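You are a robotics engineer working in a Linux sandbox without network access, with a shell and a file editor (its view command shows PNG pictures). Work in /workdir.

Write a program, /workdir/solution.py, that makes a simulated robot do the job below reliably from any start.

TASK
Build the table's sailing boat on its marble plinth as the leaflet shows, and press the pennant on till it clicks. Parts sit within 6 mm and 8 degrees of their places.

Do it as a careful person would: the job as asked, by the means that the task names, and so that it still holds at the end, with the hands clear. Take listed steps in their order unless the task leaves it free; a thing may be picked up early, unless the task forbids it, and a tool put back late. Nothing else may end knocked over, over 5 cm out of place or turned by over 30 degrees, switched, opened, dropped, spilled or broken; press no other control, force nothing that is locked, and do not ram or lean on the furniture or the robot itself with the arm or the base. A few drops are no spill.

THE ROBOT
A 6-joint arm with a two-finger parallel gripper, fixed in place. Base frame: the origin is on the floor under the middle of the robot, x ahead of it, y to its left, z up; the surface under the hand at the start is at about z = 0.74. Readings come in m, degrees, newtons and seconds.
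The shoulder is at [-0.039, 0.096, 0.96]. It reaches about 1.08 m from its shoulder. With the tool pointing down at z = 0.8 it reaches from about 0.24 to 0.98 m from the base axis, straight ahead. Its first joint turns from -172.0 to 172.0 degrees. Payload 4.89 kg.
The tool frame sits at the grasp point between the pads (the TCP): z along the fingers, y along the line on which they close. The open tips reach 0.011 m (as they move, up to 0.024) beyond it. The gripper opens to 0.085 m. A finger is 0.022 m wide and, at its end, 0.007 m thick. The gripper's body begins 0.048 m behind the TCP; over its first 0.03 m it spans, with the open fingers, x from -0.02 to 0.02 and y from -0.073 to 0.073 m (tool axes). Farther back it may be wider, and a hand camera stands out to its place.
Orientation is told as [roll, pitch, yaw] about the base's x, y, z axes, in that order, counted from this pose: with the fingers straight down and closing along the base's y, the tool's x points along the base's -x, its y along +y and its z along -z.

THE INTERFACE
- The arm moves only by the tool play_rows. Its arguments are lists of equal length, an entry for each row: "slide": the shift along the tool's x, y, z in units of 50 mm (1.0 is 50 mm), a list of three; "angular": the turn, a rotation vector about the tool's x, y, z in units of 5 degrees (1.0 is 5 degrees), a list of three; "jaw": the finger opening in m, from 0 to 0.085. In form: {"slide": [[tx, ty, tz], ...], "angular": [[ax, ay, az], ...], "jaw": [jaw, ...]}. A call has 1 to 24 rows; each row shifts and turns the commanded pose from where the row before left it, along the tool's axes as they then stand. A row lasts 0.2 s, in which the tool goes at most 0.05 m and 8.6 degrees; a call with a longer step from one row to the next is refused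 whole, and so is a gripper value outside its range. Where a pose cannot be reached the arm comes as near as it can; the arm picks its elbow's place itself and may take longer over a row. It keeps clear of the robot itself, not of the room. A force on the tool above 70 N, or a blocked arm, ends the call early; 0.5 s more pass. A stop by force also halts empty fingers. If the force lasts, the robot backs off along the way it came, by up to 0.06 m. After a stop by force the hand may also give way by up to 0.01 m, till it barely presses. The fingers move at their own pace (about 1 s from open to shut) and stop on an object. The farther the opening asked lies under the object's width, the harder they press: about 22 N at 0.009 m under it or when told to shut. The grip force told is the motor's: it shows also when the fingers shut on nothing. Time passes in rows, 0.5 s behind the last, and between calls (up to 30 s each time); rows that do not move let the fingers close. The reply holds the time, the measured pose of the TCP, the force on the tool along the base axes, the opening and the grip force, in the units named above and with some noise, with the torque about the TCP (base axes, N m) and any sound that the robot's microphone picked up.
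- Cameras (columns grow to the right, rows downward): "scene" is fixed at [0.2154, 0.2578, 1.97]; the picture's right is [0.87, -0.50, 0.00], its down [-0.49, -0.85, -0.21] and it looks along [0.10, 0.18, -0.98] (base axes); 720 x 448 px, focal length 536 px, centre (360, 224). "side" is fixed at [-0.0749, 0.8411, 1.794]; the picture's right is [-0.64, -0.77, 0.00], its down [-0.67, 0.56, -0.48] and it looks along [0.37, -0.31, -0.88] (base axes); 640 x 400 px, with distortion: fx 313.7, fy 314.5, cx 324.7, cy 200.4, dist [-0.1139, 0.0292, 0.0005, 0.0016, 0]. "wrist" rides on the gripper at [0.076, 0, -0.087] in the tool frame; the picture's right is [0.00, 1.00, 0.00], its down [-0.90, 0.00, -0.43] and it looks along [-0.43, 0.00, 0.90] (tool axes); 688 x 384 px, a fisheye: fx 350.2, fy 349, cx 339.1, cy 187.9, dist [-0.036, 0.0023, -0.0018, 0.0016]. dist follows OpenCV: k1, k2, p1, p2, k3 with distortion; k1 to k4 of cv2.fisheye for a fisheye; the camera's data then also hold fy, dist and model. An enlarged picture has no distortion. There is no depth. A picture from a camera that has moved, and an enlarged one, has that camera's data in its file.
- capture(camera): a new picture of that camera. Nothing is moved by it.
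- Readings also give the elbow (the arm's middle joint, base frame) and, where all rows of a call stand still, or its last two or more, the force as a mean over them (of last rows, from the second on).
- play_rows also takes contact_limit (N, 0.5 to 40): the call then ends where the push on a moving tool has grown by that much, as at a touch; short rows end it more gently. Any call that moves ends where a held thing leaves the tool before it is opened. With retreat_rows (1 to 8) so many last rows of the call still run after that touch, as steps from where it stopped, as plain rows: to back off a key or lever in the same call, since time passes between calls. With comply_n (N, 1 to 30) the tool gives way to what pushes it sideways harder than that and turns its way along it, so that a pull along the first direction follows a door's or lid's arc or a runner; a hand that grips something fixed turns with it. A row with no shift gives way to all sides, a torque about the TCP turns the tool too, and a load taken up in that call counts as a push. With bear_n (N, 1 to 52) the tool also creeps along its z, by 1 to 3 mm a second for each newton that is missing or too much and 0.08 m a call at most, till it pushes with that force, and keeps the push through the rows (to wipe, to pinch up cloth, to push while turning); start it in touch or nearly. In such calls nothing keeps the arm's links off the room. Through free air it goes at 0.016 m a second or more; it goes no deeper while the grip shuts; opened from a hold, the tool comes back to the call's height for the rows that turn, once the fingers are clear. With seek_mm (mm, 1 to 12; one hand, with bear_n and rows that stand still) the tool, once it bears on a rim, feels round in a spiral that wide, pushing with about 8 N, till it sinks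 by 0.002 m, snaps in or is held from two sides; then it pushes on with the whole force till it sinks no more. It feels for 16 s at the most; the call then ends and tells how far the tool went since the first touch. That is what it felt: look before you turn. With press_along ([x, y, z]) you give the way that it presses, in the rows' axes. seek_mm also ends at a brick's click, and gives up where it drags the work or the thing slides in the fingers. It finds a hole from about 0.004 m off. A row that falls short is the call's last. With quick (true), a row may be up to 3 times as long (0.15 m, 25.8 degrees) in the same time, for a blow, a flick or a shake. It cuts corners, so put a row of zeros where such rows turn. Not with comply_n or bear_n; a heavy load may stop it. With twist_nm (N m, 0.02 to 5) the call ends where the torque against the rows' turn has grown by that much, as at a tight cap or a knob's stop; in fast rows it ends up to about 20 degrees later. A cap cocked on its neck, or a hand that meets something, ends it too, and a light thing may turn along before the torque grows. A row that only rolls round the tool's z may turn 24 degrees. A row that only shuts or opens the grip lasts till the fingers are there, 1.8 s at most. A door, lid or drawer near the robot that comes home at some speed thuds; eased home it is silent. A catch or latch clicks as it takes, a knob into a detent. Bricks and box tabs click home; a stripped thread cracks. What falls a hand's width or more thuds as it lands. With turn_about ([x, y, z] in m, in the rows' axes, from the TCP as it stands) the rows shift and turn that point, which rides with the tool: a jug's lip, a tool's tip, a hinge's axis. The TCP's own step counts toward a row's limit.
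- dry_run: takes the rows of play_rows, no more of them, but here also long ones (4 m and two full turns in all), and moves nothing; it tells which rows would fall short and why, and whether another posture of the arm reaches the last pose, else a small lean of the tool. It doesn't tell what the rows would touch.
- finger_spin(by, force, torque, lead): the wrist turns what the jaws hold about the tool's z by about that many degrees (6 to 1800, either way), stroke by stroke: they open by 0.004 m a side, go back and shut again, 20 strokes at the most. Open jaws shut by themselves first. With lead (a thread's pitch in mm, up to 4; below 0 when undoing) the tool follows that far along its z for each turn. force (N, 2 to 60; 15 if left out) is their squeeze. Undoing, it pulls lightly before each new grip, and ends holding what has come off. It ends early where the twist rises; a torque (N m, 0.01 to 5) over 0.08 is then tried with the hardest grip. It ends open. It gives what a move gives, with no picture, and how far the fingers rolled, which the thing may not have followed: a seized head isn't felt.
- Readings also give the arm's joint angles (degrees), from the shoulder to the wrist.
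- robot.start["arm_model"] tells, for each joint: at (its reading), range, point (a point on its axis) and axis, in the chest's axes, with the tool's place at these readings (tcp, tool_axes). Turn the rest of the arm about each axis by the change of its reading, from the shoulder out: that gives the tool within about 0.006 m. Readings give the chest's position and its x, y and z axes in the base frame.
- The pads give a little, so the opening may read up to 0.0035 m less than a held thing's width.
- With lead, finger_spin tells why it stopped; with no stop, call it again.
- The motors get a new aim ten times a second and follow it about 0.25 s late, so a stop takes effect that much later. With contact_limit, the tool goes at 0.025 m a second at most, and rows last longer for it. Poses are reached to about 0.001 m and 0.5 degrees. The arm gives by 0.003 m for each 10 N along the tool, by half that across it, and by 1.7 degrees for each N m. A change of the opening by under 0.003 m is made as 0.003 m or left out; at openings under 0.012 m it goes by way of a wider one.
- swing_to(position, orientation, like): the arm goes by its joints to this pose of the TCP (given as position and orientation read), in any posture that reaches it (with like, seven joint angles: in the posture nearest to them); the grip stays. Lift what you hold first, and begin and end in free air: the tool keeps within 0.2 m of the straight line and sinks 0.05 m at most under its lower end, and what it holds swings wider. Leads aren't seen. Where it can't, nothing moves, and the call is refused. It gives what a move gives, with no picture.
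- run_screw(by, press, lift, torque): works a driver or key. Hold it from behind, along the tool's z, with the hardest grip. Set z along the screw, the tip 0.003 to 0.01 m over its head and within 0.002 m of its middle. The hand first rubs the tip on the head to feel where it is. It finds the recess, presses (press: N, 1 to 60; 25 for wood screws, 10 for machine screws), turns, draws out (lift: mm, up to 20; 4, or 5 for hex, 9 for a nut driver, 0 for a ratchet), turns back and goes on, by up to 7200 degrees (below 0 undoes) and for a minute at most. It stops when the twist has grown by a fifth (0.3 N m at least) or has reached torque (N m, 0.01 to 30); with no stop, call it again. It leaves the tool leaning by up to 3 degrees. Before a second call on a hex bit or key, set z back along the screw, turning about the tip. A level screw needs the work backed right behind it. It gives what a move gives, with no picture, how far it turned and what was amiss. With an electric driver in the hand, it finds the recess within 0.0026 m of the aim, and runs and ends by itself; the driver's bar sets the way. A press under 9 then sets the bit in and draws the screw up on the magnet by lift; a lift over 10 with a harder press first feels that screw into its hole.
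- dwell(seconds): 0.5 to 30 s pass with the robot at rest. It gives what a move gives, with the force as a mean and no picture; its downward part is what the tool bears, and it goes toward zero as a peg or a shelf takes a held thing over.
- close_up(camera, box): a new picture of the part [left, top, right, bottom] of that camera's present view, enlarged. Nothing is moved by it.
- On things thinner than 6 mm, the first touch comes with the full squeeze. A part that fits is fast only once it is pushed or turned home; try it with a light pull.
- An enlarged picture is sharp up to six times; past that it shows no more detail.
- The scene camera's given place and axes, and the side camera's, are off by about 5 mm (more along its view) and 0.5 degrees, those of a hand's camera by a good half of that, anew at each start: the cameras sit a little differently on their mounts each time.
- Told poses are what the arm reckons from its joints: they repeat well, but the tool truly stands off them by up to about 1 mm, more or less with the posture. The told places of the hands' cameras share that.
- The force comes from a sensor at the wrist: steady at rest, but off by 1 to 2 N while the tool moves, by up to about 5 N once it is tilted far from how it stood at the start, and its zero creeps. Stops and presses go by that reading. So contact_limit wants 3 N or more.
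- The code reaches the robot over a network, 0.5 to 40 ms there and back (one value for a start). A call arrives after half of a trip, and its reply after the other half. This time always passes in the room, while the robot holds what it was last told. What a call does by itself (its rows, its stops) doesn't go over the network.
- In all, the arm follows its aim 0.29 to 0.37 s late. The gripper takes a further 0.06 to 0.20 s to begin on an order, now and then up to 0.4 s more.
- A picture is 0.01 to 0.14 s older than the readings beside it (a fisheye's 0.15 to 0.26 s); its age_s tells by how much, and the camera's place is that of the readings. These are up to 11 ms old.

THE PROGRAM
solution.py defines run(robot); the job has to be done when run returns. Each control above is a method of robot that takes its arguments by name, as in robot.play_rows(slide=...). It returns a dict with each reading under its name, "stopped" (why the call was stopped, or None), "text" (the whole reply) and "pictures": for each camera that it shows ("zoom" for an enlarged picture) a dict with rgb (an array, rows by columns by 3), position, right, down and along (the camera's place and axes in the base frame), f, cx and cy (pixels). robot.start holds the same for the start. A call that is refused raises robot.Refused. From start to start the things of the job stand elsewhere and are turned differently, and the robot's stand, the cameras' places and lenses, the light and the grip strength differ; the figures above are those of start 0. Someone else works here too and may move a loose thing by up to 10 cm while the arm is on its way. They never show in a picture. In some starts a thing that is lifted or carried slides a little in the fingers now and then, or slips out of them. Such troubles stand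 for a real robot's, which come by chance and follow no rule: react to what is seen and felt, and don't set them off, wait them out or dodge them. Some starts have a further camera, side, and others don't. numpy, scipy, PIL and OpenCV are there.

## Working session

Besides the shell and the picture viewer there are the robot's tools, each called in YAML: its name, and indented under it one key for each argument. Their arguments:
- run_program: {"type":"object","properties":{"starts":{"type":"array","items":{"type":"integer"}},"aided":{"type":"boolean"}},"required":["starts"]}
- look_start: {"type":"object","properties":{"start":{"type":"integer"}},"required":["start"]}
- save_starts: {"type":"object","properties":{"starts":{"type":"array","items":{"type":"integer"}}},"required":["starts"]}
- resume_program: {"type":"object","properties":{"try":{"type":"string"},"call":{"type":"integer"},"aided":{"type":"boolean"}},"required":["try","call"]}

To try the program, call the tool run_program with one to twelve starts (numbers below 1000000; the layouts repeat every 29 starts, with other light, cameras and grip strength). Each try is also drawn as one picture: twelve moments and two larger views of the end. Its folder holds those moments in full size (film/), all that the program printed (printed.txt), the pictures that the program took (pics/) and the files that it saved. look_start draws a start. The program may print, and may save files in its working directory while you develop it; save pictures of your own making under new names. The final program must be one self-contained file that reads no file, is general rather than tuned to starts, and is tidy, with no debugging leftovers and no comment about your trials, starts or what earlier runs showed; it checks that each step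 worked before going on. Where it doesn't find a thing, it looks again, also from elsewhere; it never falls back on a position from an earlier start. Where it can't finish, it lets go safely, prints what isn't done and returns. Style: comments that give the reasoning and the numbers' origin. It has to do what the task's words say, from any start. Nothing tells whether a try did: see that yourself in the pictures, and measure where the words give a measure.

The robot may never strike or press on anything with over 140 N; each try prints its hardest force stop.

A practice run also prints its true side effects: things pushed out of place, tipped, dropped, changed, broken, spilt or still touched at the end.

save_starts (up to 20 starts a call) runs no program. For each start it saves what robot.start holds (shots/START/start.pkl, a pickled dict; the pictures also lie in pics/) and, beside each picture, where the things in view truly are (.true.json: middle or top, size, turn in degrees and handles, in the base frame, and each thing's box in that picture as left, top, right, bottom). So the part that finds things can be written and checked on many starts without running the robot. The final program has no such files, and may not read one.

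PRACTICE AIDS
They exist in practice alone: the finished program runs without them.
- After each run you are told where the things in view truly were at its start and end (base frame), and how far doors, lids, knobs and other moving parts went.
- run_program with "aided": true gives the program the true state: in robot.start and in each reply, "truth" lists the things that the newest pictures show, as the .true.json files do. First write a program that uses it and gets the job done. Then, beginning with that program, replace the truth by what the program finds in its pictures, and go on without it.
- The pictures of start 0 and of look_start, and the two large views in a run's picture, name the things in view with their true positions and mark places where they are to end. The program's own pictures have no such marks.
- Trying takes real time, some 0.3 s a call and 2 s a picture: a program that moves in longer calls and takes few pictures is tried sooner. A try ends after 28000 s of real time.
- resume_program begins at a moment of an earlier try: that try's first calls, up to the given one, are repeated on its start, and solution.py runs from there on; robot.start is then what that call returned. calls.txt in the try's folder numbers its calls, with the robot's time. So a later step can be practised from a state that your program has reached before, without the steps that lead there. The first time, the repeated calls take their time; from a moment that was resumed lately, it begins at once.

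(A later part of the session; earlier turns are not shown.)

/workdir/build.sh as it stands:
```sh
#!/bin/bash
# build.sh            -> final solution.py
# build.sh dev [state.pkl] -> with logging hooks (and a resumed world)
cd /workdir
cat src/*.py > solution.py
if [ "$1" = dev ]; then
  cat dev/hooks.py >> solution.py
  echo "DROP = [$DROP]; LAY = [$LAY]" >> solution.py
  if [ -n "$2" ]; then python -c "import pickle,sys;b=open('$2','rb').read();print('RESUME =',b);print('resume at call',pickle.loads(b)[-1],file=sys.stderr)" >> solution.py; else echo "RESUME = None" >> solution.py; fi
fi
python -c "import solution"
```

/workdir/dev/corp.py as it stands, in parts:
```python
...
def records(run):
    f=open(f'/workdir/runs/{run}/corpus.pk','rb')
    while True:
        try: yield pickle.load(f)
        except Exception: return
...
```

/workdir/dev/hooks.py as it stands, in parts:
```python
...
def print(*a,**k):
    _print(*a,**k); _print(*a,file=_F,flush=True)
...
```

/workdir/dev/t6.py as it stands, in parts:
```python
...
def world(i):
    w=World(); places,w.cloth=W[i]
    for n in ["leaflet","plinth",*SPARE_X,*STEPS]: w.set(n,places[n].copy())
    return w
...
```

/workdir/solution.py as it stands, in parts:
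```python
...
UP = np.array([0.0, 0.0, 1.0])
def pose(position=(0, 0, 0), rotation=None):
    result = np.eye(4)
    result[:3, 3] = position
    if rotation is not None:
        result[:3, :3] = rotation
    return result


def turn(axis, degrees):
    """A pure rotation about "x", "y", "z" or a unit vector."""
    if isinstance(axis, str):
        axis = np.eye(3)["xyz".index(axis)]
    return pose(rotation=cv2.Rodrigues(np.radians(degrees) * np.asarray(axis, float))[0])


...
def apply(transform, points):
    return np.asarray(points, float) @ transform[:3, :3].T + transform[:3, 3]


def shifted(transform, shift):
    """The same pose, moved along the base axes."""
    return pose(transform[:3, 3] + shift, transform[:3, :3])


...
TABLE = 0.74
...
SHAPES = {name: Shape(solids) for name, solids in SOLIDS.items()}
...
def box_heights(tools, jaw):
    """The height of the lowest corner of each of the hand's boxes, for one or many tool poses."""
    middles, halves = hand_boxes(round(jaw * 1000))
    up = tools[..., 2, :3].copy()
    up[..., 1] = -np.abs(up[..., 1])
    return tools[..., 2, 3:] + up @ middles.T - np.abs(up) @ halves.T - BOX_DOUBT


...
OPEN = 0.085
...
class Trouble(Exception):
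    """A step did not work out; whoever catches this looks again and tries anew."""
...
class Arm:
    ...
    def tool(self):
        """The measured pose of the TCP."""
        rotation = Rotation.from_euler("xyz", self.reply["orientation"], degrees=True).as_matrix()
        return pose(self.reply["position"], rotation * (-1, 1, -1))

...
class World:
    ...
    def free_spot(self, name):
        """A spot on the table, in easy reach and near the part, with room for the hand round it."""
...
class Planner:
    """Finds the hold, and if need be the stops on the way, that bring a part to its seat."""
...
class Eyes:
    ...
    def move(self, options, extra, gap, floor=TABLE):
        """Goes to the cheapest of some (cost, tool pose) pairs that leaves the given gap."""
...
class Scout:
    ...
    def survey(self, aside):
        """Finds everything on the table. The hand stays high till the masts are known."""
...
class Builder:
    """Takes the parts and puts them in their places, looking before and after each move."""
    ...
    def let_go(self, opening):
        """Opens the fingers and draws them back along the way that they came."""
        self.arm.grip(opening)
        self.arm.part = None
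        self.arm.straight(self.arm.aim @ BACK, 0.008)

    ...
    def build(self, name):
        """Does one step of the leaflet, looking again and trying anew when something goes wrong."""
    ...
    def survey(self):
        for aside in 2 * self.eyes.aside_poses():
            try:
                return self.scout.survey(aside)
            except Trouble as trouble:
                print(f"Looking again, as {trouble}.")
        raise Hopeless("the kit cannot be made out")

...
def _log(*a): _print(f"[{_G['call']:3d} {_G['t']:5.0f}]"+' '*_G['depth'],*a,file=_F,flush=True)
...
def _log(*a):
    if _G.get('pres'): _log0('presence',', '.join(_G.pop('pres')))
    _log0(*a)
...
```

```bash
cd /workdir && grep -av "presence\|q=0\.[0-4]" runs/044_start117/log.txt | cut -c1-170 | sed -n '34,62p'; echo ...; grep -av "presence\|q=0\.[0-4]" runs/044_start117/log.txt | cut -c1-170 | sed -n '/build rudder/,/DONE rudder/p' | grep -av "identify\|measure\|refresh\| route$" | head -120
```

```text
[ 89   197]   measure hull
[ 97   212]    fit#10 hull q=0.89 d=0.28 moved [0.15 1.08 0.78] [-0.13  0.04  0.17] err [ 1.25 -0.47 -0.32]
[ 97   212]   measure -> True
[ 97   212]  refresh
[ 98   212]  pick hull
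[ 98   212]   shove hull
[101   223]    . 17 4 [168.7 539.8 810.3] F [-0.9, 0.2, -0.1] w 0.0 
[102   227]    . 14 5 [168.9 475.4 821.9] F [-1.0, -0.2, -0.6] w 0.0 
[104   230]   relocate hull
[104   230]    measure hull 0.008
[112   242]    measure -> False
[112   242]    identify hull
[115   244]     fit#12 hull q=0.83 d=0.16 moved [-0.29 -0.08  0.29] [0.02 0.01 0.22] err [ 0.44 -0.46  0.29]
[115   244]    identify -> True
Trying again, as no hold suited the hull as it lay.
[115   244]  refresh
[116   244]  pick hull
[116   244]   route
[116   244]   route -> plinth w 0.058 tcp [-0.    0.   -3.08] z [ 0.  0. -1.] 0.0s
[120   251]   fit#17 hull q=0.95 d=0.00 moved [-0.35  0.1  -0.32] [-0.01 -0.14  0.07] err [ 0.13 -0.36 -0.04]
[120   251]   grasp 0.058
[123   256]    . 8 5 [168.7 460.8 794.8] F [0.0, -0.4, 0.4] w 0.0705 
[124   258]    . 7 5 [169. 461. 783.] F [-0.1, 0.0, 0.3] w 0.0705 
[127   260]    feel [-0.06 -0.53 -0.1 ] [168.1 461.6 783.1] 0.0705
[130   264]   feel [-0.22 -0.84 -2.88] [168.1 460.9 790.7] 0.0572
[132   267]   feel [-0.82 -0.55 -2.64] [167.9 461.1 802.8] 0.0572
[132   267]  take_aim 0.35
[135   272]   fit#18 hull q=0.94 d=0.00 moved [-0.62  0.43 -0.46] [ 0.32 -0.06  0.16] err [0.6  0.16 0.22]
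[135   272]   fit#19 plinth q=0.80 d=0.31 moved [-0.49  0.1  -0.18] [ 0.01 -0.01 -0.11] err [-0.32 -0.35 -0.18]
...
[304   537] build rudder
[305   537]  pick rudder
[305   537]   route -> None w 0.042 tcp [-13.    17.84  11.3 ] z [ 0. -1.  0.] 3.3s
[309   549]   fit#43 rudder q=0.81 d=0.25 moved [ 0.11 -0.45 -0.46] [ 0.38 -0.1  -0.82] err [0.96 0.15 0.39]
[309   549]   grasp 0.042
[311   552]    . 8 5 [630.5 521.4 775.6] F [-0.8, -0.9, -0.6] w 0.0543 
[312   554]    . 6 5 [630.6 521.5 763.4] F [-0.3, -0.1, -0.5] w 0.0543 
[318   559]    feel [-0.08 -0.34 -0.48] [631.  522.6 764.3] 0.0543
[321   563]   feel [-0.44 -0.28 -0.86] [630.  523.  771.8] 0.042
[323   566]   feel [-0.7   0.15 -0.99] [630.2 523.2 783.9] 0.042
[323   566]  take_aim 0.35
Trying again, as the rudder has slipped out of the fingers.
[324   570]  find rudder
[329   584]    aim off [2.39 0.45] [ 34.2  38.7  85.3 124.   89.8 153.8]
[334   591]    fit#49 rudder q=0.82 d=0.21 moved [-0.39 -1.54  0.69] [17.21 -6.43  4.34] err [ 0.38 -0.08  0.07]
[334   591]    fit#50 rudder q=0.82 d=0.21 moved [-2.07  7.02  2.28] [14.2  -4.57 30.96] err [ 0.38 -0.08  0.06]
[334   591]    fit#52 rudder q=0.83 d=0.21 moved [ 2.41  6.4  -5.24] [-28.82  11.26  -2.23] err [ 0.39 -0.08  0.07]
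[334   591]    fit#53 rudder q=0.83 d=0.21 moved [ 1.85  5.97 -3.21] [-6.01 10.98 17.09] err [ 0.38 -0.08  0.07]
[335   591]  pick rudder
[335   591]   shove rudder
[339   615]    . 17 4 [568.  444.6 787.2] F [-1.2, -1.0, 0.8] w 0.0 
[340   618]    . 14 5 [577.6 500.  787.6] F [-1.6, -0.2, 0.8] w 0.0 
[342   621]   relocate rudder
[357   649]     fit#60 rudder q=0.73 d=0.21 moved [-2.45  4.94  5.51] [ 3.89 -9.2   5.42] err [ 0.61 -0.29  0.14]
[357   649]     fit#61 rudder q=0.80 d=0.17 moved [-3.36  7.25  6.27] [-19.34 -19.81  12.74] err [ 0.6  -0.41  0.03]
[357   649]     fit#64 rudder q=0.79 d=0.17 moved [ 0.59  9.78 -1.29] [-5.35 11.25 17.45] err [ 0.6  -0.4   0.02]
Trying again, as no hold suited the rudder as it lay.
[358   649]  pick rudder
[358   649]   shove rudder
[362   672]    . 17 4 [574.5 463.5 768.5] F [-0.5, -0.8, 1.9] w 0.0 
[363   675]    . 14 5 [546.4 512.  768.9] F [0.4, -1.0, 2.4] w 0.0 
[365   678]   relocate rudder
[376   696]     fit#66 rudder q=0.62 d=0.34 moved [ 0.26 -0.37  0.16] [ 4.85 -1.9   0.27] err [ 1.6  -0.06  0.88]
Trying again, as no hold suited the rudder as it lay.
[377   696]  pick rudder
[377   696]   shove rudder
[381   720]    . 17 4 [551.7 481.8 768.5] F [-0.4, -1.5, 1.9] w 0.0 
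[382   722]    . 14 5 [537.  507.  768.9] F [-0.2, -0.9, 1.8] w 0.0 stopped in row 9: the force on the tool changed by as much as was asked; the commanded pose now lies o
[384   725]   relocate rudder
[395   747]     fit#72 rudder q=0.72 d=0.50 moved [-1.01 -0.68  0.31] [ 4.88 -1.76 -0.07] err [ 1.07 -1.05  1.08]
[395   747]     fit#76 rudder q=0.65 d=0.43 moved [-0.26  0.11  0.29] [-1.25 -0.76 -0.38] err [-8.31  3.98 15.64]
[398   754]     fit#77 rudder q=0.65 d=0.39 moved [0.52 0.87 0.14] [ 1.   -0.1   0.16] err [ 1.3  -0.53  0.16]
[398   754]     fit#78 rudder q=0.63 d=0.38 moved [1.94 4.64 3.19] [28.09 -4.14  9.89] err [ 1.26 -0.62  0.26]
[398   754]     fit#79 rudder q=0.65 d=0.39 moved [-1.59  6.83 -0.08] [-23.9    1.27  16.62] err [ 1.3  -0.53  0.16]
Trying again, as no hold suited the rudder as it lay.
[399   754]  pick rudder
[399   754]   shove rudder
[402   770]    . 17 4 [493.2 530.7 777. ] F [-0.8, -0.6, 2.1] w 0.0 
[403   774]    . 14 5 [549.1 530.3 776.8] F [-0.7, -0.4, 1.4] w 0.0 
[405   777]   relocate rudder
[420   804]     fit#89 rudder q=0.70 d=0.20 moved [-2.72  6.49  1.75] [16.12 -2.55 21.95] err [ 0.25 -0.32 -0.1 ]
[420   804]     fit#90 rudder q=0.70 d=0.20 moved [ 3.3  -6.12  3.07] [-20.07  -1.21 -18.85] err [ 0.22 -0.35 -0.17]
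Trying again, as no hold suited the rudder as it lay.
[421   804]  pick rudder
[421   804]   shove rudder
[424   821]    . 17 4 [530.2 494.4 768.2] F [-0.2, -0.9, 0.9] w 0.0 
[425   824]    . 14 5 [510.1 529.3 769.8] F [-0.1, 0.1, 2.8] w 0.0 stopped in row 12: the force on the tool changed by as much as was asked; the commanded pose now lies o
[427   827]   relocate rudder
[438   846]     fit#94 rudder q=0.86 d=0.09 moved [ 1.32 -0.73  0.92] [ 5.    1.45 -0.07] err [0.93 0.42 1.16]
Trying again, as no hold suited the rudder as it lay.
[439   846]  pick rudder
[439   846]   shove rudder
[443   868]    . 17 4 [472.7 561.2 768.7] F [-0.2, -1.0, 1.7] w 0.0 
[444   871]    . 14 5 [524.5 541.7 768.3] F [-0.3, -0.2, 1.1] w 0.0 
[446   874]   relocate rudder
[457   891]     fit#100 rudder q=0.84 d=0.11 moved [ 0.49 -0.68 -1.09] [ 5.55  5.21 -0.18] err [1.38 0.19 1.07]
Trying again, as no hold suited the rudder as it lay.
[458   891]  pick rudder
[458   891]   route -> None w 0.042 tcp [-13.   -17.84  11.3 ] z [-0.  1. -0.] 1.7s
[462   900]   fit#105 rudder q=0.88 d=0.13 moved [-0.31  0.22  0.66] [ 0.03 -0.47 -0.74] err [ 0.82 -0.02  0.65]
[462   900]   grasp 0.042
[464   903]    . 8 5 [540.6 538.5 777. ] F [-0.6, 0.0, -0.6] w 0.0543 
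[465   905]    . 6 5 [539.5 538.4 765.1] F [-0.2, -0.3, -0.3] w 0.0543 
[471   910]    feel [-0.16 -0.29 -0.44] [539.1 539.8 765.2] 0.0543
[474   914]   feel [ 0.04 -0.01 -0.79] [539.2 539.9 772.7] 0.042
[476   917]   feel [-0.11 -0.11 -0.76] [538.8 539.6 784.7] 0.042
[476   917]  take_aim 0.35
[479   923]   fit#106 rudder q=0.96 d=0.03 moved [0.37 1.11 0.4 ] [ 2.61 -0.25 -1.21] err [0.26 0.27 1.13]
[479   923]  take_aim -> False
[479   923]  study
[483   930]   fit#107 rudder q=0.89 d=0.21 moved [0.45 1.78 0.03] [2.31 0.16 0.26] err [ 0.91 -0.55  0.01]
[483   930]  study -> True
[483   930]  take_aim 0.6
[486   935]   fit#108 rudder q=0.93 d=0.11 moved [ 0.45  0.44 -0.23] [ 0.28 -0.5  -0.55] err [ 0.43 -0.33 -0.45]
[486   935]  take_aim -> True
[486   935]  lower
[487   936]   enter 0.0 -0.0023155584547931768
[493   942]    . 6 4 [299.7 391.8 766. ] F [-0.3, -0.8, 0.8] w 0.042 stopped in row 6: the force on the tool changed by as much as was asked; the commanded pose now lies 
[493   942]   enter -> True
[493   942]  lower -> True
[493   942]  release
[499   950]    fit#109 rudder q=0.93 d=0.08 moved [ 0.41 -0.69  0.13] [ 0.13  0.71 -0.19] err [0.49 0.5  0.61]
[500   950]  pick rudder
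[500   950]   route -> hull w 0.042 tcp [-13.   -15.98  20.99] z [-0.    0.5  -0.87] 0.2s
[505   960]   fit#110 rudder q=0.73 d=0.36 moved [0.82 0.23 0.03] [ 0.09 -0.03  0.21] err [1.32 0.52 0.44]
[505   960]   grasp 0.042
[507   963]    . 8 5 [300.8 411.  768.4] F [0.2, -1.5, 2.5] w 0.054 
[508   965]    . 6 5 [300.9 400.6 762.9] F [0.3, -1.4, 2.5] w 0.054 
[514   970]    feel [ 0.57 -0.83  2.48] [300.9 400.6 762.2] 0.054
[517   974]   feel [ 0.23 -1.49  1.99] [300.8 400.7 769.3] 0.042
[519   977]   feel [-0.19 -2.32  2.12] [300.9 400.7 781.8] 0.042
[519   977]  take_aim 0.35
Trying again, as the rudder has slipped out of the fingers.
[520   978]  find rudder
[527   990]    fit#111 rudder q=0.89 d=0.11 moved [-1.22 -0.56  1.22] [ 0.37 -6.04  0.04] err [ 0.28 -0.18  0.52]
[528   990]  pick rudder
[528   990]   route -> hull w 0.042 tcp [-13.   -18.12  18.  ] z [-0.    0.64 -0.77] 0.2s
[532   997]   fit#116 rudder q=0.79 d=0.21 moved [0.87 0.06 0.78] [-0.13 -0.27 -0.57] err [1.28 0.37 0.3 ]
[532   997]   grasp 0.042
[534  1000]    . 8 5 [306.2 395.3 772.2] F [0.4, -2.0, 3.0] w 0.0543 
[535  1002]    . 7 5 [305.6 386.6 764.3] F [0.0, -1.3, 2.6] w 0.0543 
[541  1007]    feel [ 0.   -1.66  2.82] [304.9 385.9 764.3] 0.0543
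[544  1012]   feel [ 1.04 -1.52  2.62] [305.  386.6 772.3] 0.042
[546  1014]   feel [ 0.13 -1.71  1.95] [304.7 386.1 784.6] 0.042
[546  1014]  take_aim 0.35
[549  1020]   fit#117 rudder q=0.88 d=0.11 moved [-0.3  -0.24 -0.48] [-0.09  0.72  0.21] err [-0.02 -0.83 -0.02]
[549  1020]   fit#118 hull q=0.88 d=0.08 moved [ 0.1 -1.2  0.4] [-0.02  0.02 -0.06] err [-0.75 -0.5  -0.16]
[549  1020]  take_aim -> True
[549  1020]  lower
[550  1022]   enter 0.022 0.006579072859975354
```

View /workdir/runs/044_start117/film.png

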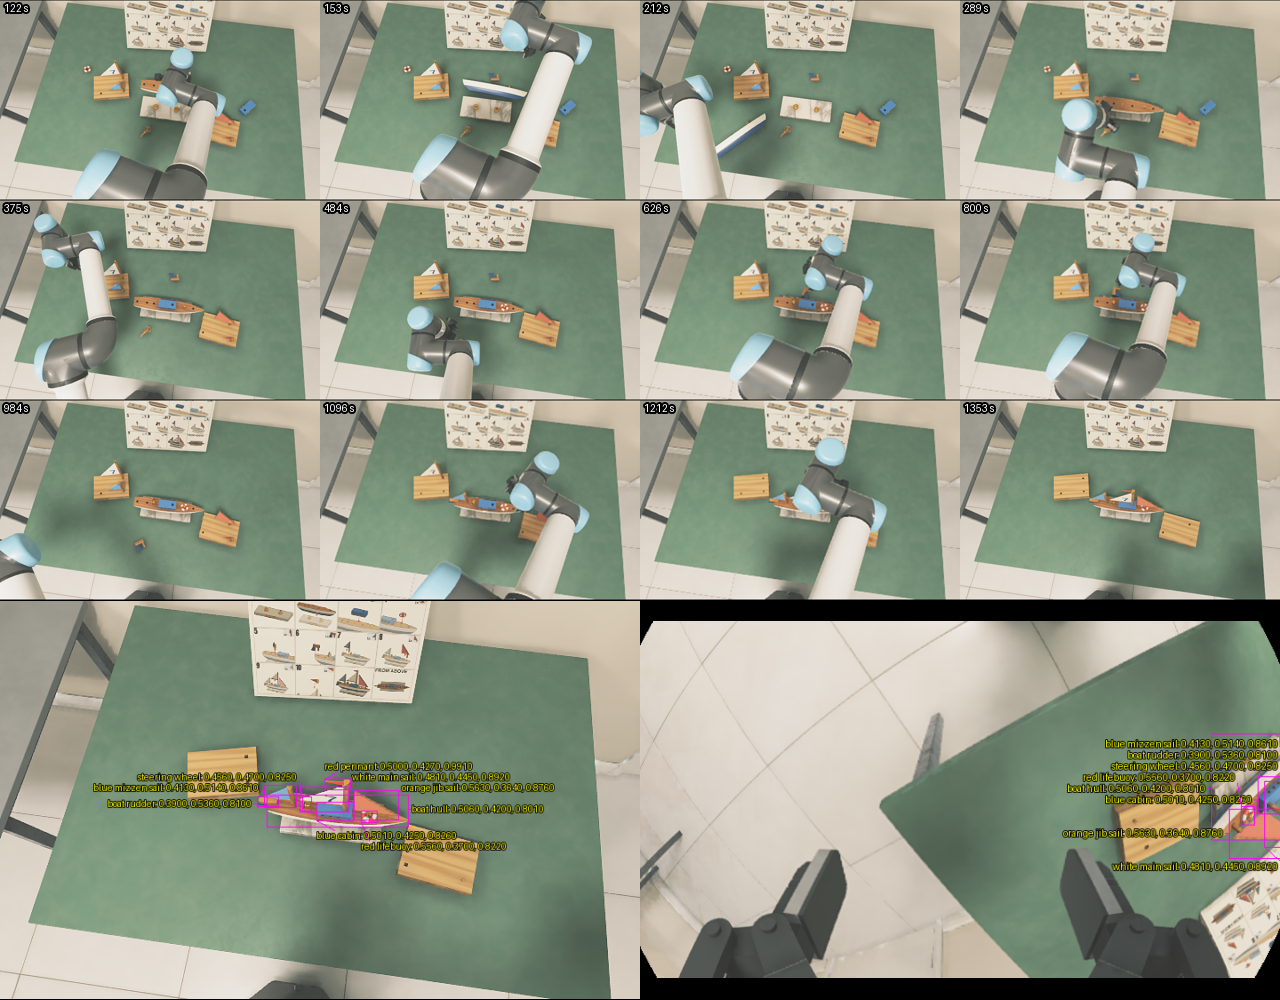

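```bash
cd /workdir && grep -an "slipped" -B6 runs/042_start117/log.txt | grep -av presence | cut -c1-150 | tail -8; sed -n 145,153p runs/042_start117/calls.txt
```

```text
--
374-[136   283]    . 7 5 [139.2 497.7 782.4] F [-0.4, -0.1, -0.1] w 0.0705 
375-[142   288]    feel [-0.32 -0.26 -0.16] [138.5 498.3 783.4] 0.0705
376-[145   292]   feel [-0.23 -1.02 -2.86] [138.5 498.5 790.9] 0.0572
377-[147   295]   feel [-0.08 -0.28 -2.7 ] [139.1 497.8 803.1] 0.0572
378-[147   295]  take_aim 0.35
379-[148   299]   . 24  [226.  520.5 963.2] F [-0.5, -0.3, 0.0] w 0.0052 heard: thud stopped in row 12: the held thing left the tool; the commanded po
380:Trying again, as the hull has slipped out of the fingers.
145 292.4 s dwell
146 293.9 s play_rows
147 294.9 s dwell
148 298.7 s play_rows
149 301.0 s play_rows
150 303.0 s play_rows
151 304.1 s dwell
152 304.1 s capture
153 312.3 s play_rows
```

resume_program:
  try: "042_start117"
  call: 148
  aided: true

```text
start 117: the program ran to its end; ended at 1102 s after 534 calls; force stops 0; side effects: none; picture: runs/045_start117/film.png
truly, at the start (base frame, m): boat hull middle [0.595, 0.483, 0.771], turned -43.0 degrees; blue cabin middle [0.818, 0.195, 0.75], turned -177.0 degrees; red lifebuoy middle [0.307, 0.844, 0.745], turned 47.0 degrees; steering wheel middle [0.354, 0.399, 0.748], turned 8.0 degrees; boat rudder middle [0.636, 0.54, 0.746], turned -39.0 degrees; blue mizzen sail middle [0.359, 0.635, 0.816], turned -32.0 degrees; orange jib sail middle [0.666, 0.212, 0.83], turned -53.0 degrees; white main sail middle [0.379, 0.706, 0.846], turned -32.0 degrees; red pennant middle [0.63, 0.143, 0.781], turned -53.0 degrees; sail block middle [0.353, 0.681, 0.755], turned -32.0 degrees
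truly, at the end (base frame, m): boat hull middle [0.505, 0.421, 0.801], turned -45.0 degrees; blue cabin middle [0.5, 0.426, 0.826], turned -45.0 degrees; red lifebuoy middle [0.555, 0.37, 0.822], turned -135.0 degrees; steering wheel middle [0.455, 0.47, 0.825], turned -45.0 degrees; boat rudder middle [0.388, 0.536, 0.81], turned -45.0 degrees; blue mizzen sail middle [0.411, 0.513, 0.861], turned -45.0 degrees; orange jib sail middle [0.563, 0.364, 0.876], turned -45.0 degrees; white main sail middle [0.48, 0.445, 0.892], turned -45.0 degrees; red pennant middle [0.499, 0.427, 0.991], turned -45.0 degrees
Trying again, as the hull was not as it had been seen.
The boat is built, and its pennant has clicked.
```

```bash
cd /workdir && grep -av "presence\|q=0\.[0-4]" runs/045_start117/log.txt | cut -c1-170 | sed -n '1,/DONE hull/p' | head -70
```

```text
[ 43     0] build hull
[ 43     0]  refresh
[ 44     0]  pick hull
[ 44     0]   route
[ 44     0]   route -> plinth w 0.058 tcp [-0.    0.   -3.08] z [ 0.  0. -1.] 1.1s
[ 45   305]   . 1  [462.3 506.5 945.2] F [-0.3, -0.5, -0.4] w 0.0709 mean force: [-0.43, -0.48, -0.98] heard: thud
[ 48   310]   relocate hull
[ 48   310]    measure hull 0.008
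[ 56   324]    measure -> False
[ 56   324]    identify hull
[ 62   333]    identify -> False
[ 62   333]    find hull
[ 65   342]     fit#13 hull q=0.94 d=0.01 moved [-1.56  0.65  0.  ] [-0.   -0.   -2.63] err [ 0.38 -0.68  0.01]
[ 65   342]     fit#14 hull q=0.67 d=0.50 moved [16.33 -0.06 -0.  ] [ 0.   -0.   -2.57] err [-51.62  -3.8    0.01]
[ 65   342]     identify hull
[ 68   352]      fit#16 hull q=0.97 d=0.01 moved [-0.21  0.38  0.19] [-0.21  0.14 -2.61] err [ 0.1  -0.38  0.19]
[ 68   352]     identify -> True
Trying again, as the hull was not as it had been seen.
[ 68   352]  refresh
[ 69   352]  pick hull
[ 69   352]   route
[ 69   352]   route -> plinth w 0.058 tcp [-0.    0.    4.92] z [ 0.  0. -1.] 0.2s
[ 73   360]   fit#21 hull q=0.95 d=0.00 moved [-0.25 -0.28 -0.15] [ 0.05 -0.25 -0.05] err [-0.06 -0.66  0.05]
[ 73   360]   grasp 0.058
[ 75   364]    . 8 5 [465.5 502.4 822.2] F [0.3, 0.0, -0.2] w 0.0705 
[ 76   365]    . 6 5 [465.9 502.2 810.7] F [-0.6, -0.6, -0.4] w 0.0705 
[ 79   368]    feel [-0.95 -0.41 -0.11] [466.  502.3 810.9] 0.0705
[ 82   372]   feel [-0.55 -0.44 -3.05] [466.  502.3 819.2] 0.0572
[ 84   375]   feel [-0.32  0.17 -3.36] [465.7 502.4 831.4] 0.0572
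[ 84   375]  take_aim 0.35
[ 87   379]  take_aim -> False
[ 87   379]  study
[ 91   385]   fit#24 hull q=0.92 d=0.36 moved [-4.42  0.8  -3.14] [ 0.34 -7.97 -0.34] err [ 0.82 -1.34 -0.55]
[ 91   385]  study -> True
[ 91   385]  take_aim 0.6
[ 94   390]   fit#25 hull q=0.94 d=0.00 moved [-0.74  0.53 -0.84] [ 1.07 -0.09 -0.39] err [ 1.03  0.39 -0.2 ]
[ 94   390]   fit#26 plinth q=0.79 d=0.38 moved [-0.12  0.24 -0.04] [ 0.   -0.   -0.05] err [ 0.04 -0.51 -0.04]
[ 94   390]  take_aim -> True
[ 94   390]  lower
[ 95   391]   enter 0.016 -0.002
[101   400]    . 21 4 [509.9 416.3 825.6] F [0.2, -0.5, -3.1] w 0.0572 stopped in row 20: the force on the tool changed by as much as was asked; the commanded pose now li
[101   400]   enter -> True
[101   400]  lower -> True
[101   400]  release
[103   404]   measure hull
[111   416]    fit#27 hull q=0.77 d=0.20 moved [-0.17 -0.64  0.24] [-0.2  -0.03  0.07] err [ 0.64 -0.82  0.2 ]
[111   416]   measure -> True
[111   416] DONE hull [-0.17 -0.64  0.24] [-0.2  -0.03  0.07] cpu 20 pics 16
```

View /workdir/runs/045_start117/film.png

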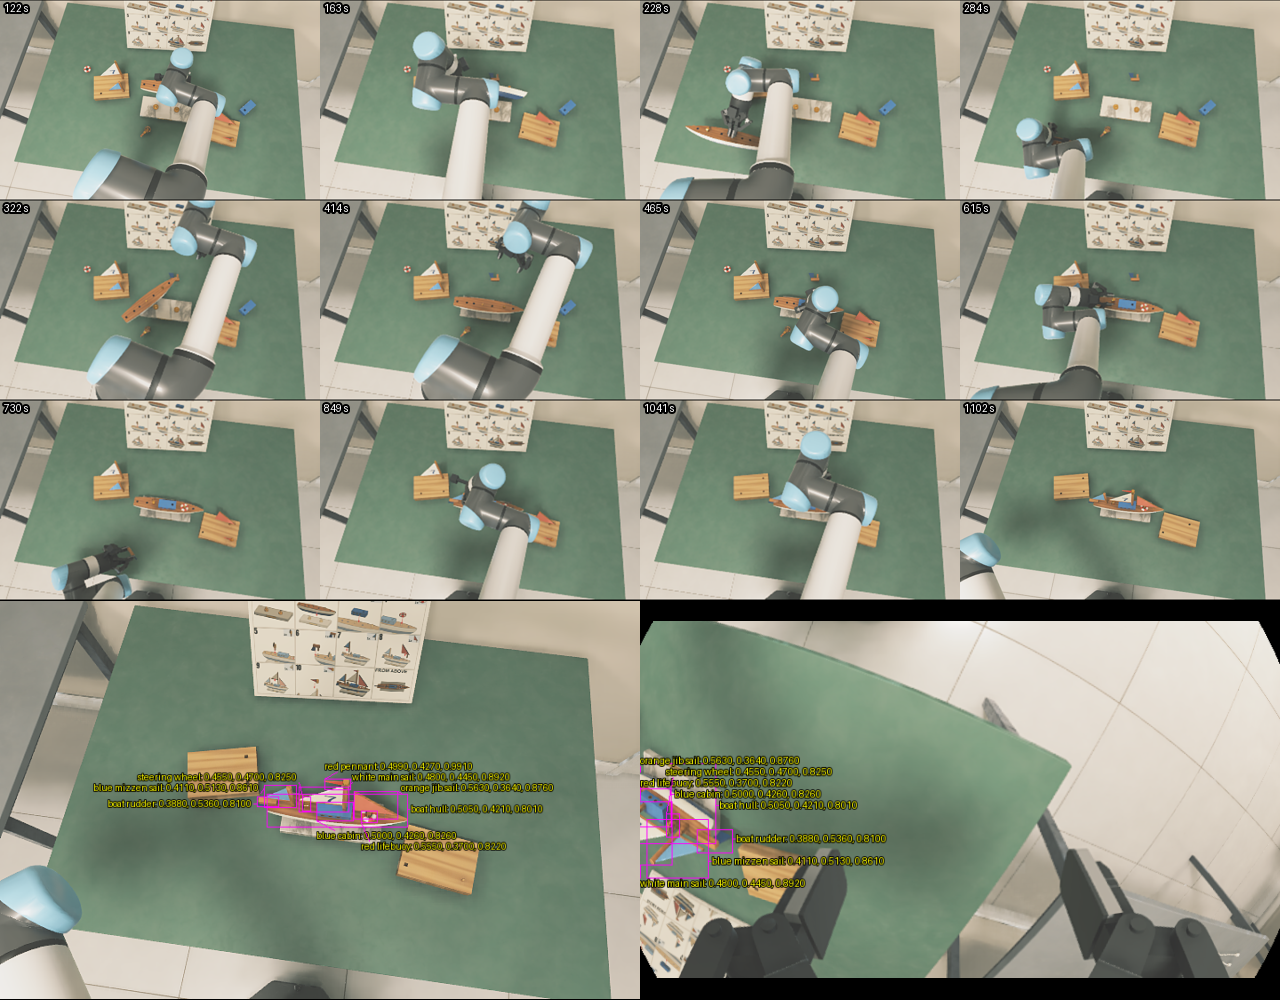

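```bash
cd /workdir && cat > dev/flip.py <<'EOF'

# ---- staged capsize (development only)
_TILTS=[78,150]
_put=Builder.put
def _fput(s):
    arm=s.arm
    if arm.part!='hull' or not _TILTS: return _put(s)
    tilt=_TILTS.pop(0); spot=s.world.free_spot('hull'); options=[]
    for yaw,side in product(range(0,360,15),(-1,1)):
        place=pose(spot)@turn('z',yaw)@turn('x',side*tilt)@pose(-SHAPES['hull'].middle); tool=place@arm.hold
        if tool[2,2]>0: continue
        low=min(apply(place,SHAPES['hull'].corners)[:,2].min(),box_heights(tool,OPEN).min())
        options.append((0,shifted(tool,(TABLE+0.012-low)*UP)))
    s.eyes.move(options,lambda *_:0,0.008)
    _log('TEST CAPSIZE',tilt); s.let_go(OPEN); raise Trouble('staged')
Builder.put=_fput
_roll=Planner.roll
def _froll(s,place):
    if len(_TILTS)==1 and 'hull' in s.world.places and np.allclose(place,s.world.places['hull']): return None
    return _roll(s,place)
Planner.roll=_froll
def _work(s): s.survey(); s.build('hull')
Builder.work=_work
EOF
./build.sh dev && cat dev/flip.py >> solution.py && python -c "import solution"
```

```text
(no output)
```

run_program:
  starts: [119,120,121,122]
  aided: true

```text
start 119: the program ran to its end; ended at 286 s after 146 calls; force stops 0; side effects: none; picture: runs/046_start119/film.png
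truly, at the start (base frame, m): boat hull middle [0.371, 0.826, 0.771], turned 24.0 degrees; blue cabin middle [0.803, 0.624, 0.75], turned -55.0 degrees; red lifebuoy middle [0.043, 0.718, 0.745], turned -152.0 degrees; steering wheel middle [0.174, 0.539, 0.771], turned 67.0 degrees; boat rudder middle [0.441, 0.551, 0.746], turned -42.0 degrees; blue mizzen sail middle [0.111, 0.512, 0.816], turned 1.0 degrees; orange jib sail middle [0.636, 0.614, 0.83], turned -1.0 degrees; white main sail middle [0.09, 0.582, 0.846], turned 1.0 degrees; red pennant middle [0.669, 0.543, 0.781], turned -1.0 degrees; sail block middle [0.081, 0.547, 0.755], turned 1.0 degrees; marble plinth middle [0.35, 0.655, 0.763], turned 0.0 degrees
truly, at the end (base frame, m): boat hull middle [0.36, 0.655, 0.801], turned 0.0 degrees; blue cabin middle [0.803, 0.624, 0.75], turned -55.0 degrees; red lifebuoy middle [0.043, 0.718, 0.745], turned -152.0 degrees; steering wheel middle [0.174, 0.539, 0.771], turned 67.0 degrees; boat rudder middle [0.441, 0.551, 0.746], turned -42.0 degrees; blue mizzen sail middle [0.111, 0.512, 0.816], turned 1.0 degrees; orange jib sail middle [0.636, 0.614, 0.83], turned -1.0 degrees; white main sail middle [0.09, 0.582, 0.846], turned 1.0 degrees; red pennant middle [0.669, 0.543, 0.781], turned -1.0 degrees
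Trying again, as staged.
Trying again, as staged.
The boat is built, and its pennant has clicked.

start 120: the program ran to its end; ended at 285 s after 146 calls; force stops 0; side effects: none; picture: runs/046_start120/film.png
truly, at the start (base frame, m): boat hull middle [0.464, 0.728, 0.771], turned -55.0 degrees; blue cabin middle [0.865, 0.27, 0.75], turned -171.0 degrees; red lifebuoy middle [0.06, 0.758, 0.745], turned -61.0 degrees; steering wheel middle [0.343, 0.504, 0.748], turned 60.0 degrees; boat rudder middle [0.748, 0.149, 0.746], turned 147.0 degrees; blue mizzen sail middle [0.221, 0.542, 0.816], turned -43.0 degrees; orange jib sail middle [0.689, 0.358, 0.83], turned -49.0 degrees; white main sail middle [0.254, 0.607, 0.846], turned -43.0 degrees; red pennant middle [0.659, 0.287, 0.781], turned -49.0 degrees; fittings block middle [0.657, 0.342, 0.76], turned -49.0 degrees
truly, at the end (base frame, m): boat hull middle [0.471, 0.527, 0.801], turned -45.0 degrees; blue cabin middle [0.865, 0.27, 0.75], turned -171.0 degrees; red lifebuoy middle [0.06, 0.758, 0.745], turned -61.0 degrees; steering wheel middle [0.343, 0.504, 0.748], turned 60.0 degrees; boat rudder middle [0.748, 0.149, 0.746], turned 147.0 degrees; blue mizzen sail middle [0.221, 0.542, 0.816], turned -43.0 degrees; orange jib sail middle [0.689, 0.358, 0.83], turned -49.0 degrees; white main sail middle [0.254, 0.607, 0.846], turned -43.0 degrees; red pennant middle [0.659, 0.287, 0.781], turned -49.0 degrees
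Trying again, as staged.
Trying again, as staged.
The boat is built, and its pennant has clicked.

start 121: the program ran to its end; ended at 229 s after 117 calls; force stops 0; side effects: none; picture: runs/046_start121/film.png
truly, at the start (base frame, m): boat hull middle [0.495, 0.59, 0.771], turned 125.0 degrees; blue cabin middle [0.576, 0.096, 0.75], turned 139.0 degrees; red lifebuoy middle [0.331, 0.332, 0.745], turned 89.0 degrees; steering wheel middle [0.195, 0.552, 0.748], turned -60.0 degrees; boat rudder middle [0.831, 0.253, 0.746], turned 42.0 degrees; blue mizzen sail middle [0.251, 0.584, 0.816], turned -46.0 degrees; orange jib sail middle [0.656, 0.322, 0.83], turned -12.0 degrees; white main sail middle [0.288, 0.647, 0.846], turned -46.0 degrees; red pennant middle [0.675, 0.247, 0.781], turned -12.0 degrees; sail block middle [0.256, 0.629, 0.755], turned -46.0 degrees; marble plinth middle [0.428, 0.428, 0.763], turned -45.0 degrees
truly, at the end (base frame, m): boat hull middle [0.435, 0.42, 0.801], turned -45.0 degrees; blue cabin middle [0.576, 0.096, 0.75], turned 139.0 degrees; red lifebuoy middle [0.331, 0.332, 0.745], turned 89.0 degrees; steering wheel middle [0.195, 0.552, 0.748], turned -60.0 degrees; boat rudder middle [0.831, 0.253, 0.746], turned 42.0 degrees; blue mizzen sail middle [0.251, 0.584, 0.816], turned -46.0 degrees; orange jib sail middle [0.656, 0.322, 0.83], turned -12.0 degrees; white main sail middle [0.288, 0.647, 0.846], turned -46.0 degrees; red pennant middle [0.675, 0.247, 0.781], turned -12.0 degrees
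Trying again, as staged.
Trying again, as the arm finds no place to look from.
The boat is built, and its pennant has clicked.

start 122: the program ran to its end; ended at 395 s after 226 calls; force stops 0; side effects: none; picture: runs/046_start122/film.png
truly, at the start (base frame, m): boat hull middle [0.805, -0.164, 0.771], turned 91.0 degrees; blue cabin middle [0.489, -0.467, 0.75], turned -62.0 degrees; red lifebuoy middle [0.73, 0.065, 0.745], turned 98.0 degrees; steering wheel middle [0.714, -0.207, 0.748], turned -179.0 degrees; boat rudder middle [0.743, -0.477, 0.746], turned 20.0 degrees; blue mizzen sail middle [0.556, -0.032, 0.816], turned -76.0 degrees; orange jib sail middle [0.64, -0.625, 0.83], turned -92.0 degrees; white main sail middle [0.619, 0.004, 0.846], turned -76.0 degrees; red pennant middle [0.569, -0.656, 0.781], turned -92.0 degrees; sail block middle [0.583, 0.004, 0.755], turned -76.0 degrees
truly, at the end (base frame, m): boat hull middle [0.605, -0.31, 0.801], turned -90.0 degrees; blue cabin middle [0.489, -0.467, 0.75], turned -62.0 degrees; red lifebuoy middle [0.73, 0.065, 0.745], turned 98.0 degrees; steering wheel middle [0.714, -0.207, 0.748], turned -179.0 degrees; boat rudder middle [0.743, -0.477, 0.746], turned 20.0 degrees; blue mizzen sail middle [0.556, -0.032, 0.816], turned -76.0 degrees; orange jib sail middle [0.64, -0.625, 0.83], turned -92.0 degrees; white main sail middle [0.619, 0.004, 0.846], turned -76.0 degrees; red pennant middle [0.569, -0.656, 0.781], turned -92.0 degrees
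Trying again, as the fingers slipped off at the hull.
Trying again, as staged.
Trying again, as staged.
Trying again, as no hold suited the hull as it lay.
The boat is built, and its pennant has clicked.
```

```bash
cd /workdir && for s in 119 120 121 122; do echo == $s; grep -av "presence\|q=0\.[0-5]" runs/046_start$s/log.txt | cut -c1-150 | sed -n '/build hull/,$p' | grep -a "TEST\|route ->\|shove\|Trying\|stopped\|DONE\|identify ->"; done; cd dev; cat > /tmp/t8.py <<'EOF'
from corp import *
for s in (119,120,121,122):
    last=None; out=[]
    for r in records(f'046_start{s}'):
        if r['name']=='hull' and r['truth']:
            t=r['truth'].get('tilt',0)
            if t!=last: out.append((r['pics'][0]['call'],t)); last=t
    print(s,out)
EOF
PYTHONPATH=.:$PYTHONPATH python /tmp/t8.py
```

```text
== 119
[ 46   111]   route -> plinth w 0.058 tcp [-0.    0.   -3.08] z [ 0.  0. -1.] 1.1s
[ 66   142]  TEST CAPSIZE 78
Trying again, as staged.
[ 74   159]   identify -> True
[ 78   166]   route -> None w 0.046 tcp [-10.    24.24 -23.  ] z [ 0. -1.  0.] 0.9s
[ 96   200]  TEST CAPSIZE 150
Trying again, as staged.
[104   217]   identify -> True
[108   225]   route -> plinth w 0.058 tcp [-0.    0.   -3.08] z [ 0.  0. -1.] 0.0s
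[136   267]    . 22 4 [359.8 655.1 812.7] F [0.2, 0.1, -1.1] w 0.0571 stopped in row 22: the force on the tool changed by as much as was asked; the co
[145   281] DONE hull [ 0.55 -0.07  0.04] [-0.14 -0.1   0.14] cpu 61 pics 30
== 120
[ 49   117]    identify -> True
[ 49   117]   route -> plinth w 0.058 tcp [-0.    0.   -3.08] z [ 0.  0. -1.] 1.1s
[ 69   150]  TEST CAPSIZE 78
Trying again, as staged.
[ 77   168]   identify -> True
[ 78   168]   route -> None w 0.046 tcp [-10.    24.24 -23.  ] z [ 0. -1.  0.] 1.0s
[ 99   206]  TEST CAPSIZE 150
Trying again, as staged.
[107   224]   identify -> True
[108   224]   route -> plinth w 0.058 tcp [-0.    0.   -3.08] z [ 0.  0. -1.] 0.0s
[136   266]    . 21 4 [470.7 526.3 813.5] F [0.1, 0.4, -2.1] w 0.0573 stopped in row 21: the force on the tool changed by as much as was asked; the co
[145   280] DONE hull [ 0.49 -0.39  0.3 ] [-0.26 -0.06  0.01] cpu 64 pics 28
== 121
[ 42   102]   route -> plinth w 0.058 tcp [-0.    0.   -3.08] z [ 0.  0. -1.] 1.2s
[ 63   137]  TEST CAPSIZE 78
Trying again, as staged.
[ 71   154]   identify -> True
[ 72   154]   route -> plinth w 0.058 tcp [-0.    0.   -3.08] z [ 0.  0. -1.] 0.0s
Trying again, as the arm finds no place to look from.
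[107   210]    . 22 4 [440.  414.8 818.1] F [-0.1, -0.4, -1.7] w 0.0572 stopped in row 22: the force on the tool changed by as much as was asked; the 
[116   225] DONE hull [-0.52 -0.09  0.71] [-0.13 -0.12 -0.08] cpu 52 pics 26
== 122
[ 41    96]   route -> plinth w 0.058 tcp [-0.    0.   -3.08] z [ 0.  0. -1.] 1.3s
Trying again, as the fingers slipped off at the hull.
[ 68   138]   route -> plinth w 0.058 tcp [-0.    0.   -3.08] z [ 0.  0. -1.] 0.0s
[ 87   167]  TEST CAPSIZE 78
Trying again, as staged.
[ 96   192]   identify -> True
[ 97   192]   route -> None w 0.046 tcp [-10.   -24.24 -23.  ] z [ 0.  1. -0.] 0.9s
[118   224]  TEST CAPSIZE 150
Trying again, as staged.
[126   241]   identify -> True
[127   241]   route -> None w 0.046 tcp [-10.   -24.24 -23.  ] z [ 0.  1. -0.] 0.9s
[157   285]    . 7 4 [ 396.1 -211.2  792.2] F [-0.2, -0.2, -1.8] w 0.0459 stopped in row 7: the force on the tool changed by as much as was asked; the
[168   301]   shove hull
[185   331]    identify -> True
Trying again, as no hold suited the hull as it lay.
[186   331]   route -> plinth w 0.058 tcp [-0.    0.   -3.08] z [ 0.  0. -1.] 0.0s
[215   373]    . 22 4 [ 605.3 -310.8  827. ] F [0.6, 0.2, -1.8] w 0.0573 stopped in row 10: the force on the tool changed by as much as was asked; the
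[216   377]    . 16 7 [ 605.4 -310.4  814. ] F [0.1, -0.3, -1.5] w 0.0573 stopped in row 16: the force on the tool changed by as much as was asked; th
[225   390] DONE hull [-0.8  -0.6   0.55] [-0.1  -0.05  0.15] cpu 66 pics 39
119 [(3, 0), (71, 71), (101, 0)]
120 [(3, 0), (74, 83), (104, 0)]
121 [(3, 0), (95, 4), (98, 59), (102, 0)]
122 [(3, 0), (92, 71), (123, 83), (178, 0)]
```

```bash
cd /workdir && sed -i 's/_TILTS=\[78,150\]/_TILTS=[80,142]/; s/box_heights(tool,OPEN).min())/box_heights(tool,arm.width+(.027 if _TILTS else .008)).min())/; s/(TABLE+0.012-low)/(TABLE+0.003-low)/; s/    s.eyes.move(options,lambda \*_:0,0.008)/    s.eyes.move([(0,shifted(t,.03*UP)) for _,t in options],lambda *_:0,0.012); arm.slide(-.03*UP,.003,contact_limit=4)/; s/s.let_go(OPEN)/s.let_go(arm.width+(.027 if _TILTS else .008))/' dev/flip.py && ./build.sh dev && cat dev/flip.py >> solution.py && python -c "import solution"; cat dev/flip.py | head -16
```

```text
# ---- staged capsize (development only)
_TILTS=[80,142]
_put=Builder.put
def _fput(s):
    arm=s.arm
    if arm.part!='hull' or not _TILTS: return _put(s)
    tilt=_TILTS.pop(0); spot=s.world.free_spot('hull'); options=[]
    for yaw,side in product(range(0,360,15),(-1,1)):
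        place=pose(spot)@turn('z',yaw)@turn('x',side*tilt)@pose(-SHAPES['hull'].middle); tool=place@arm.hold
        if tool[2,2]>0: continue
        low=min(apply(place,SHAPES['hull'].corners)[:,2].min(),box_heights(tool,arm.width+(.027 if _TILTS else .008)).min())
        options.append((0,shifted(tool,(TABLE+0.003-low)*UP)))
    s.eyes.move([(0,shifted(t,.03*UP)) for _,t in options],lambda *_:0,0.012); arm.slide(-.03*UP,.003,contact_limit=4)
    _log('TEST CAPSIZE',tilt); s.let_go(arm.width+(.027 if _TILTS else .008)); raise Trouble('staged')
Builder.put=_fput
```

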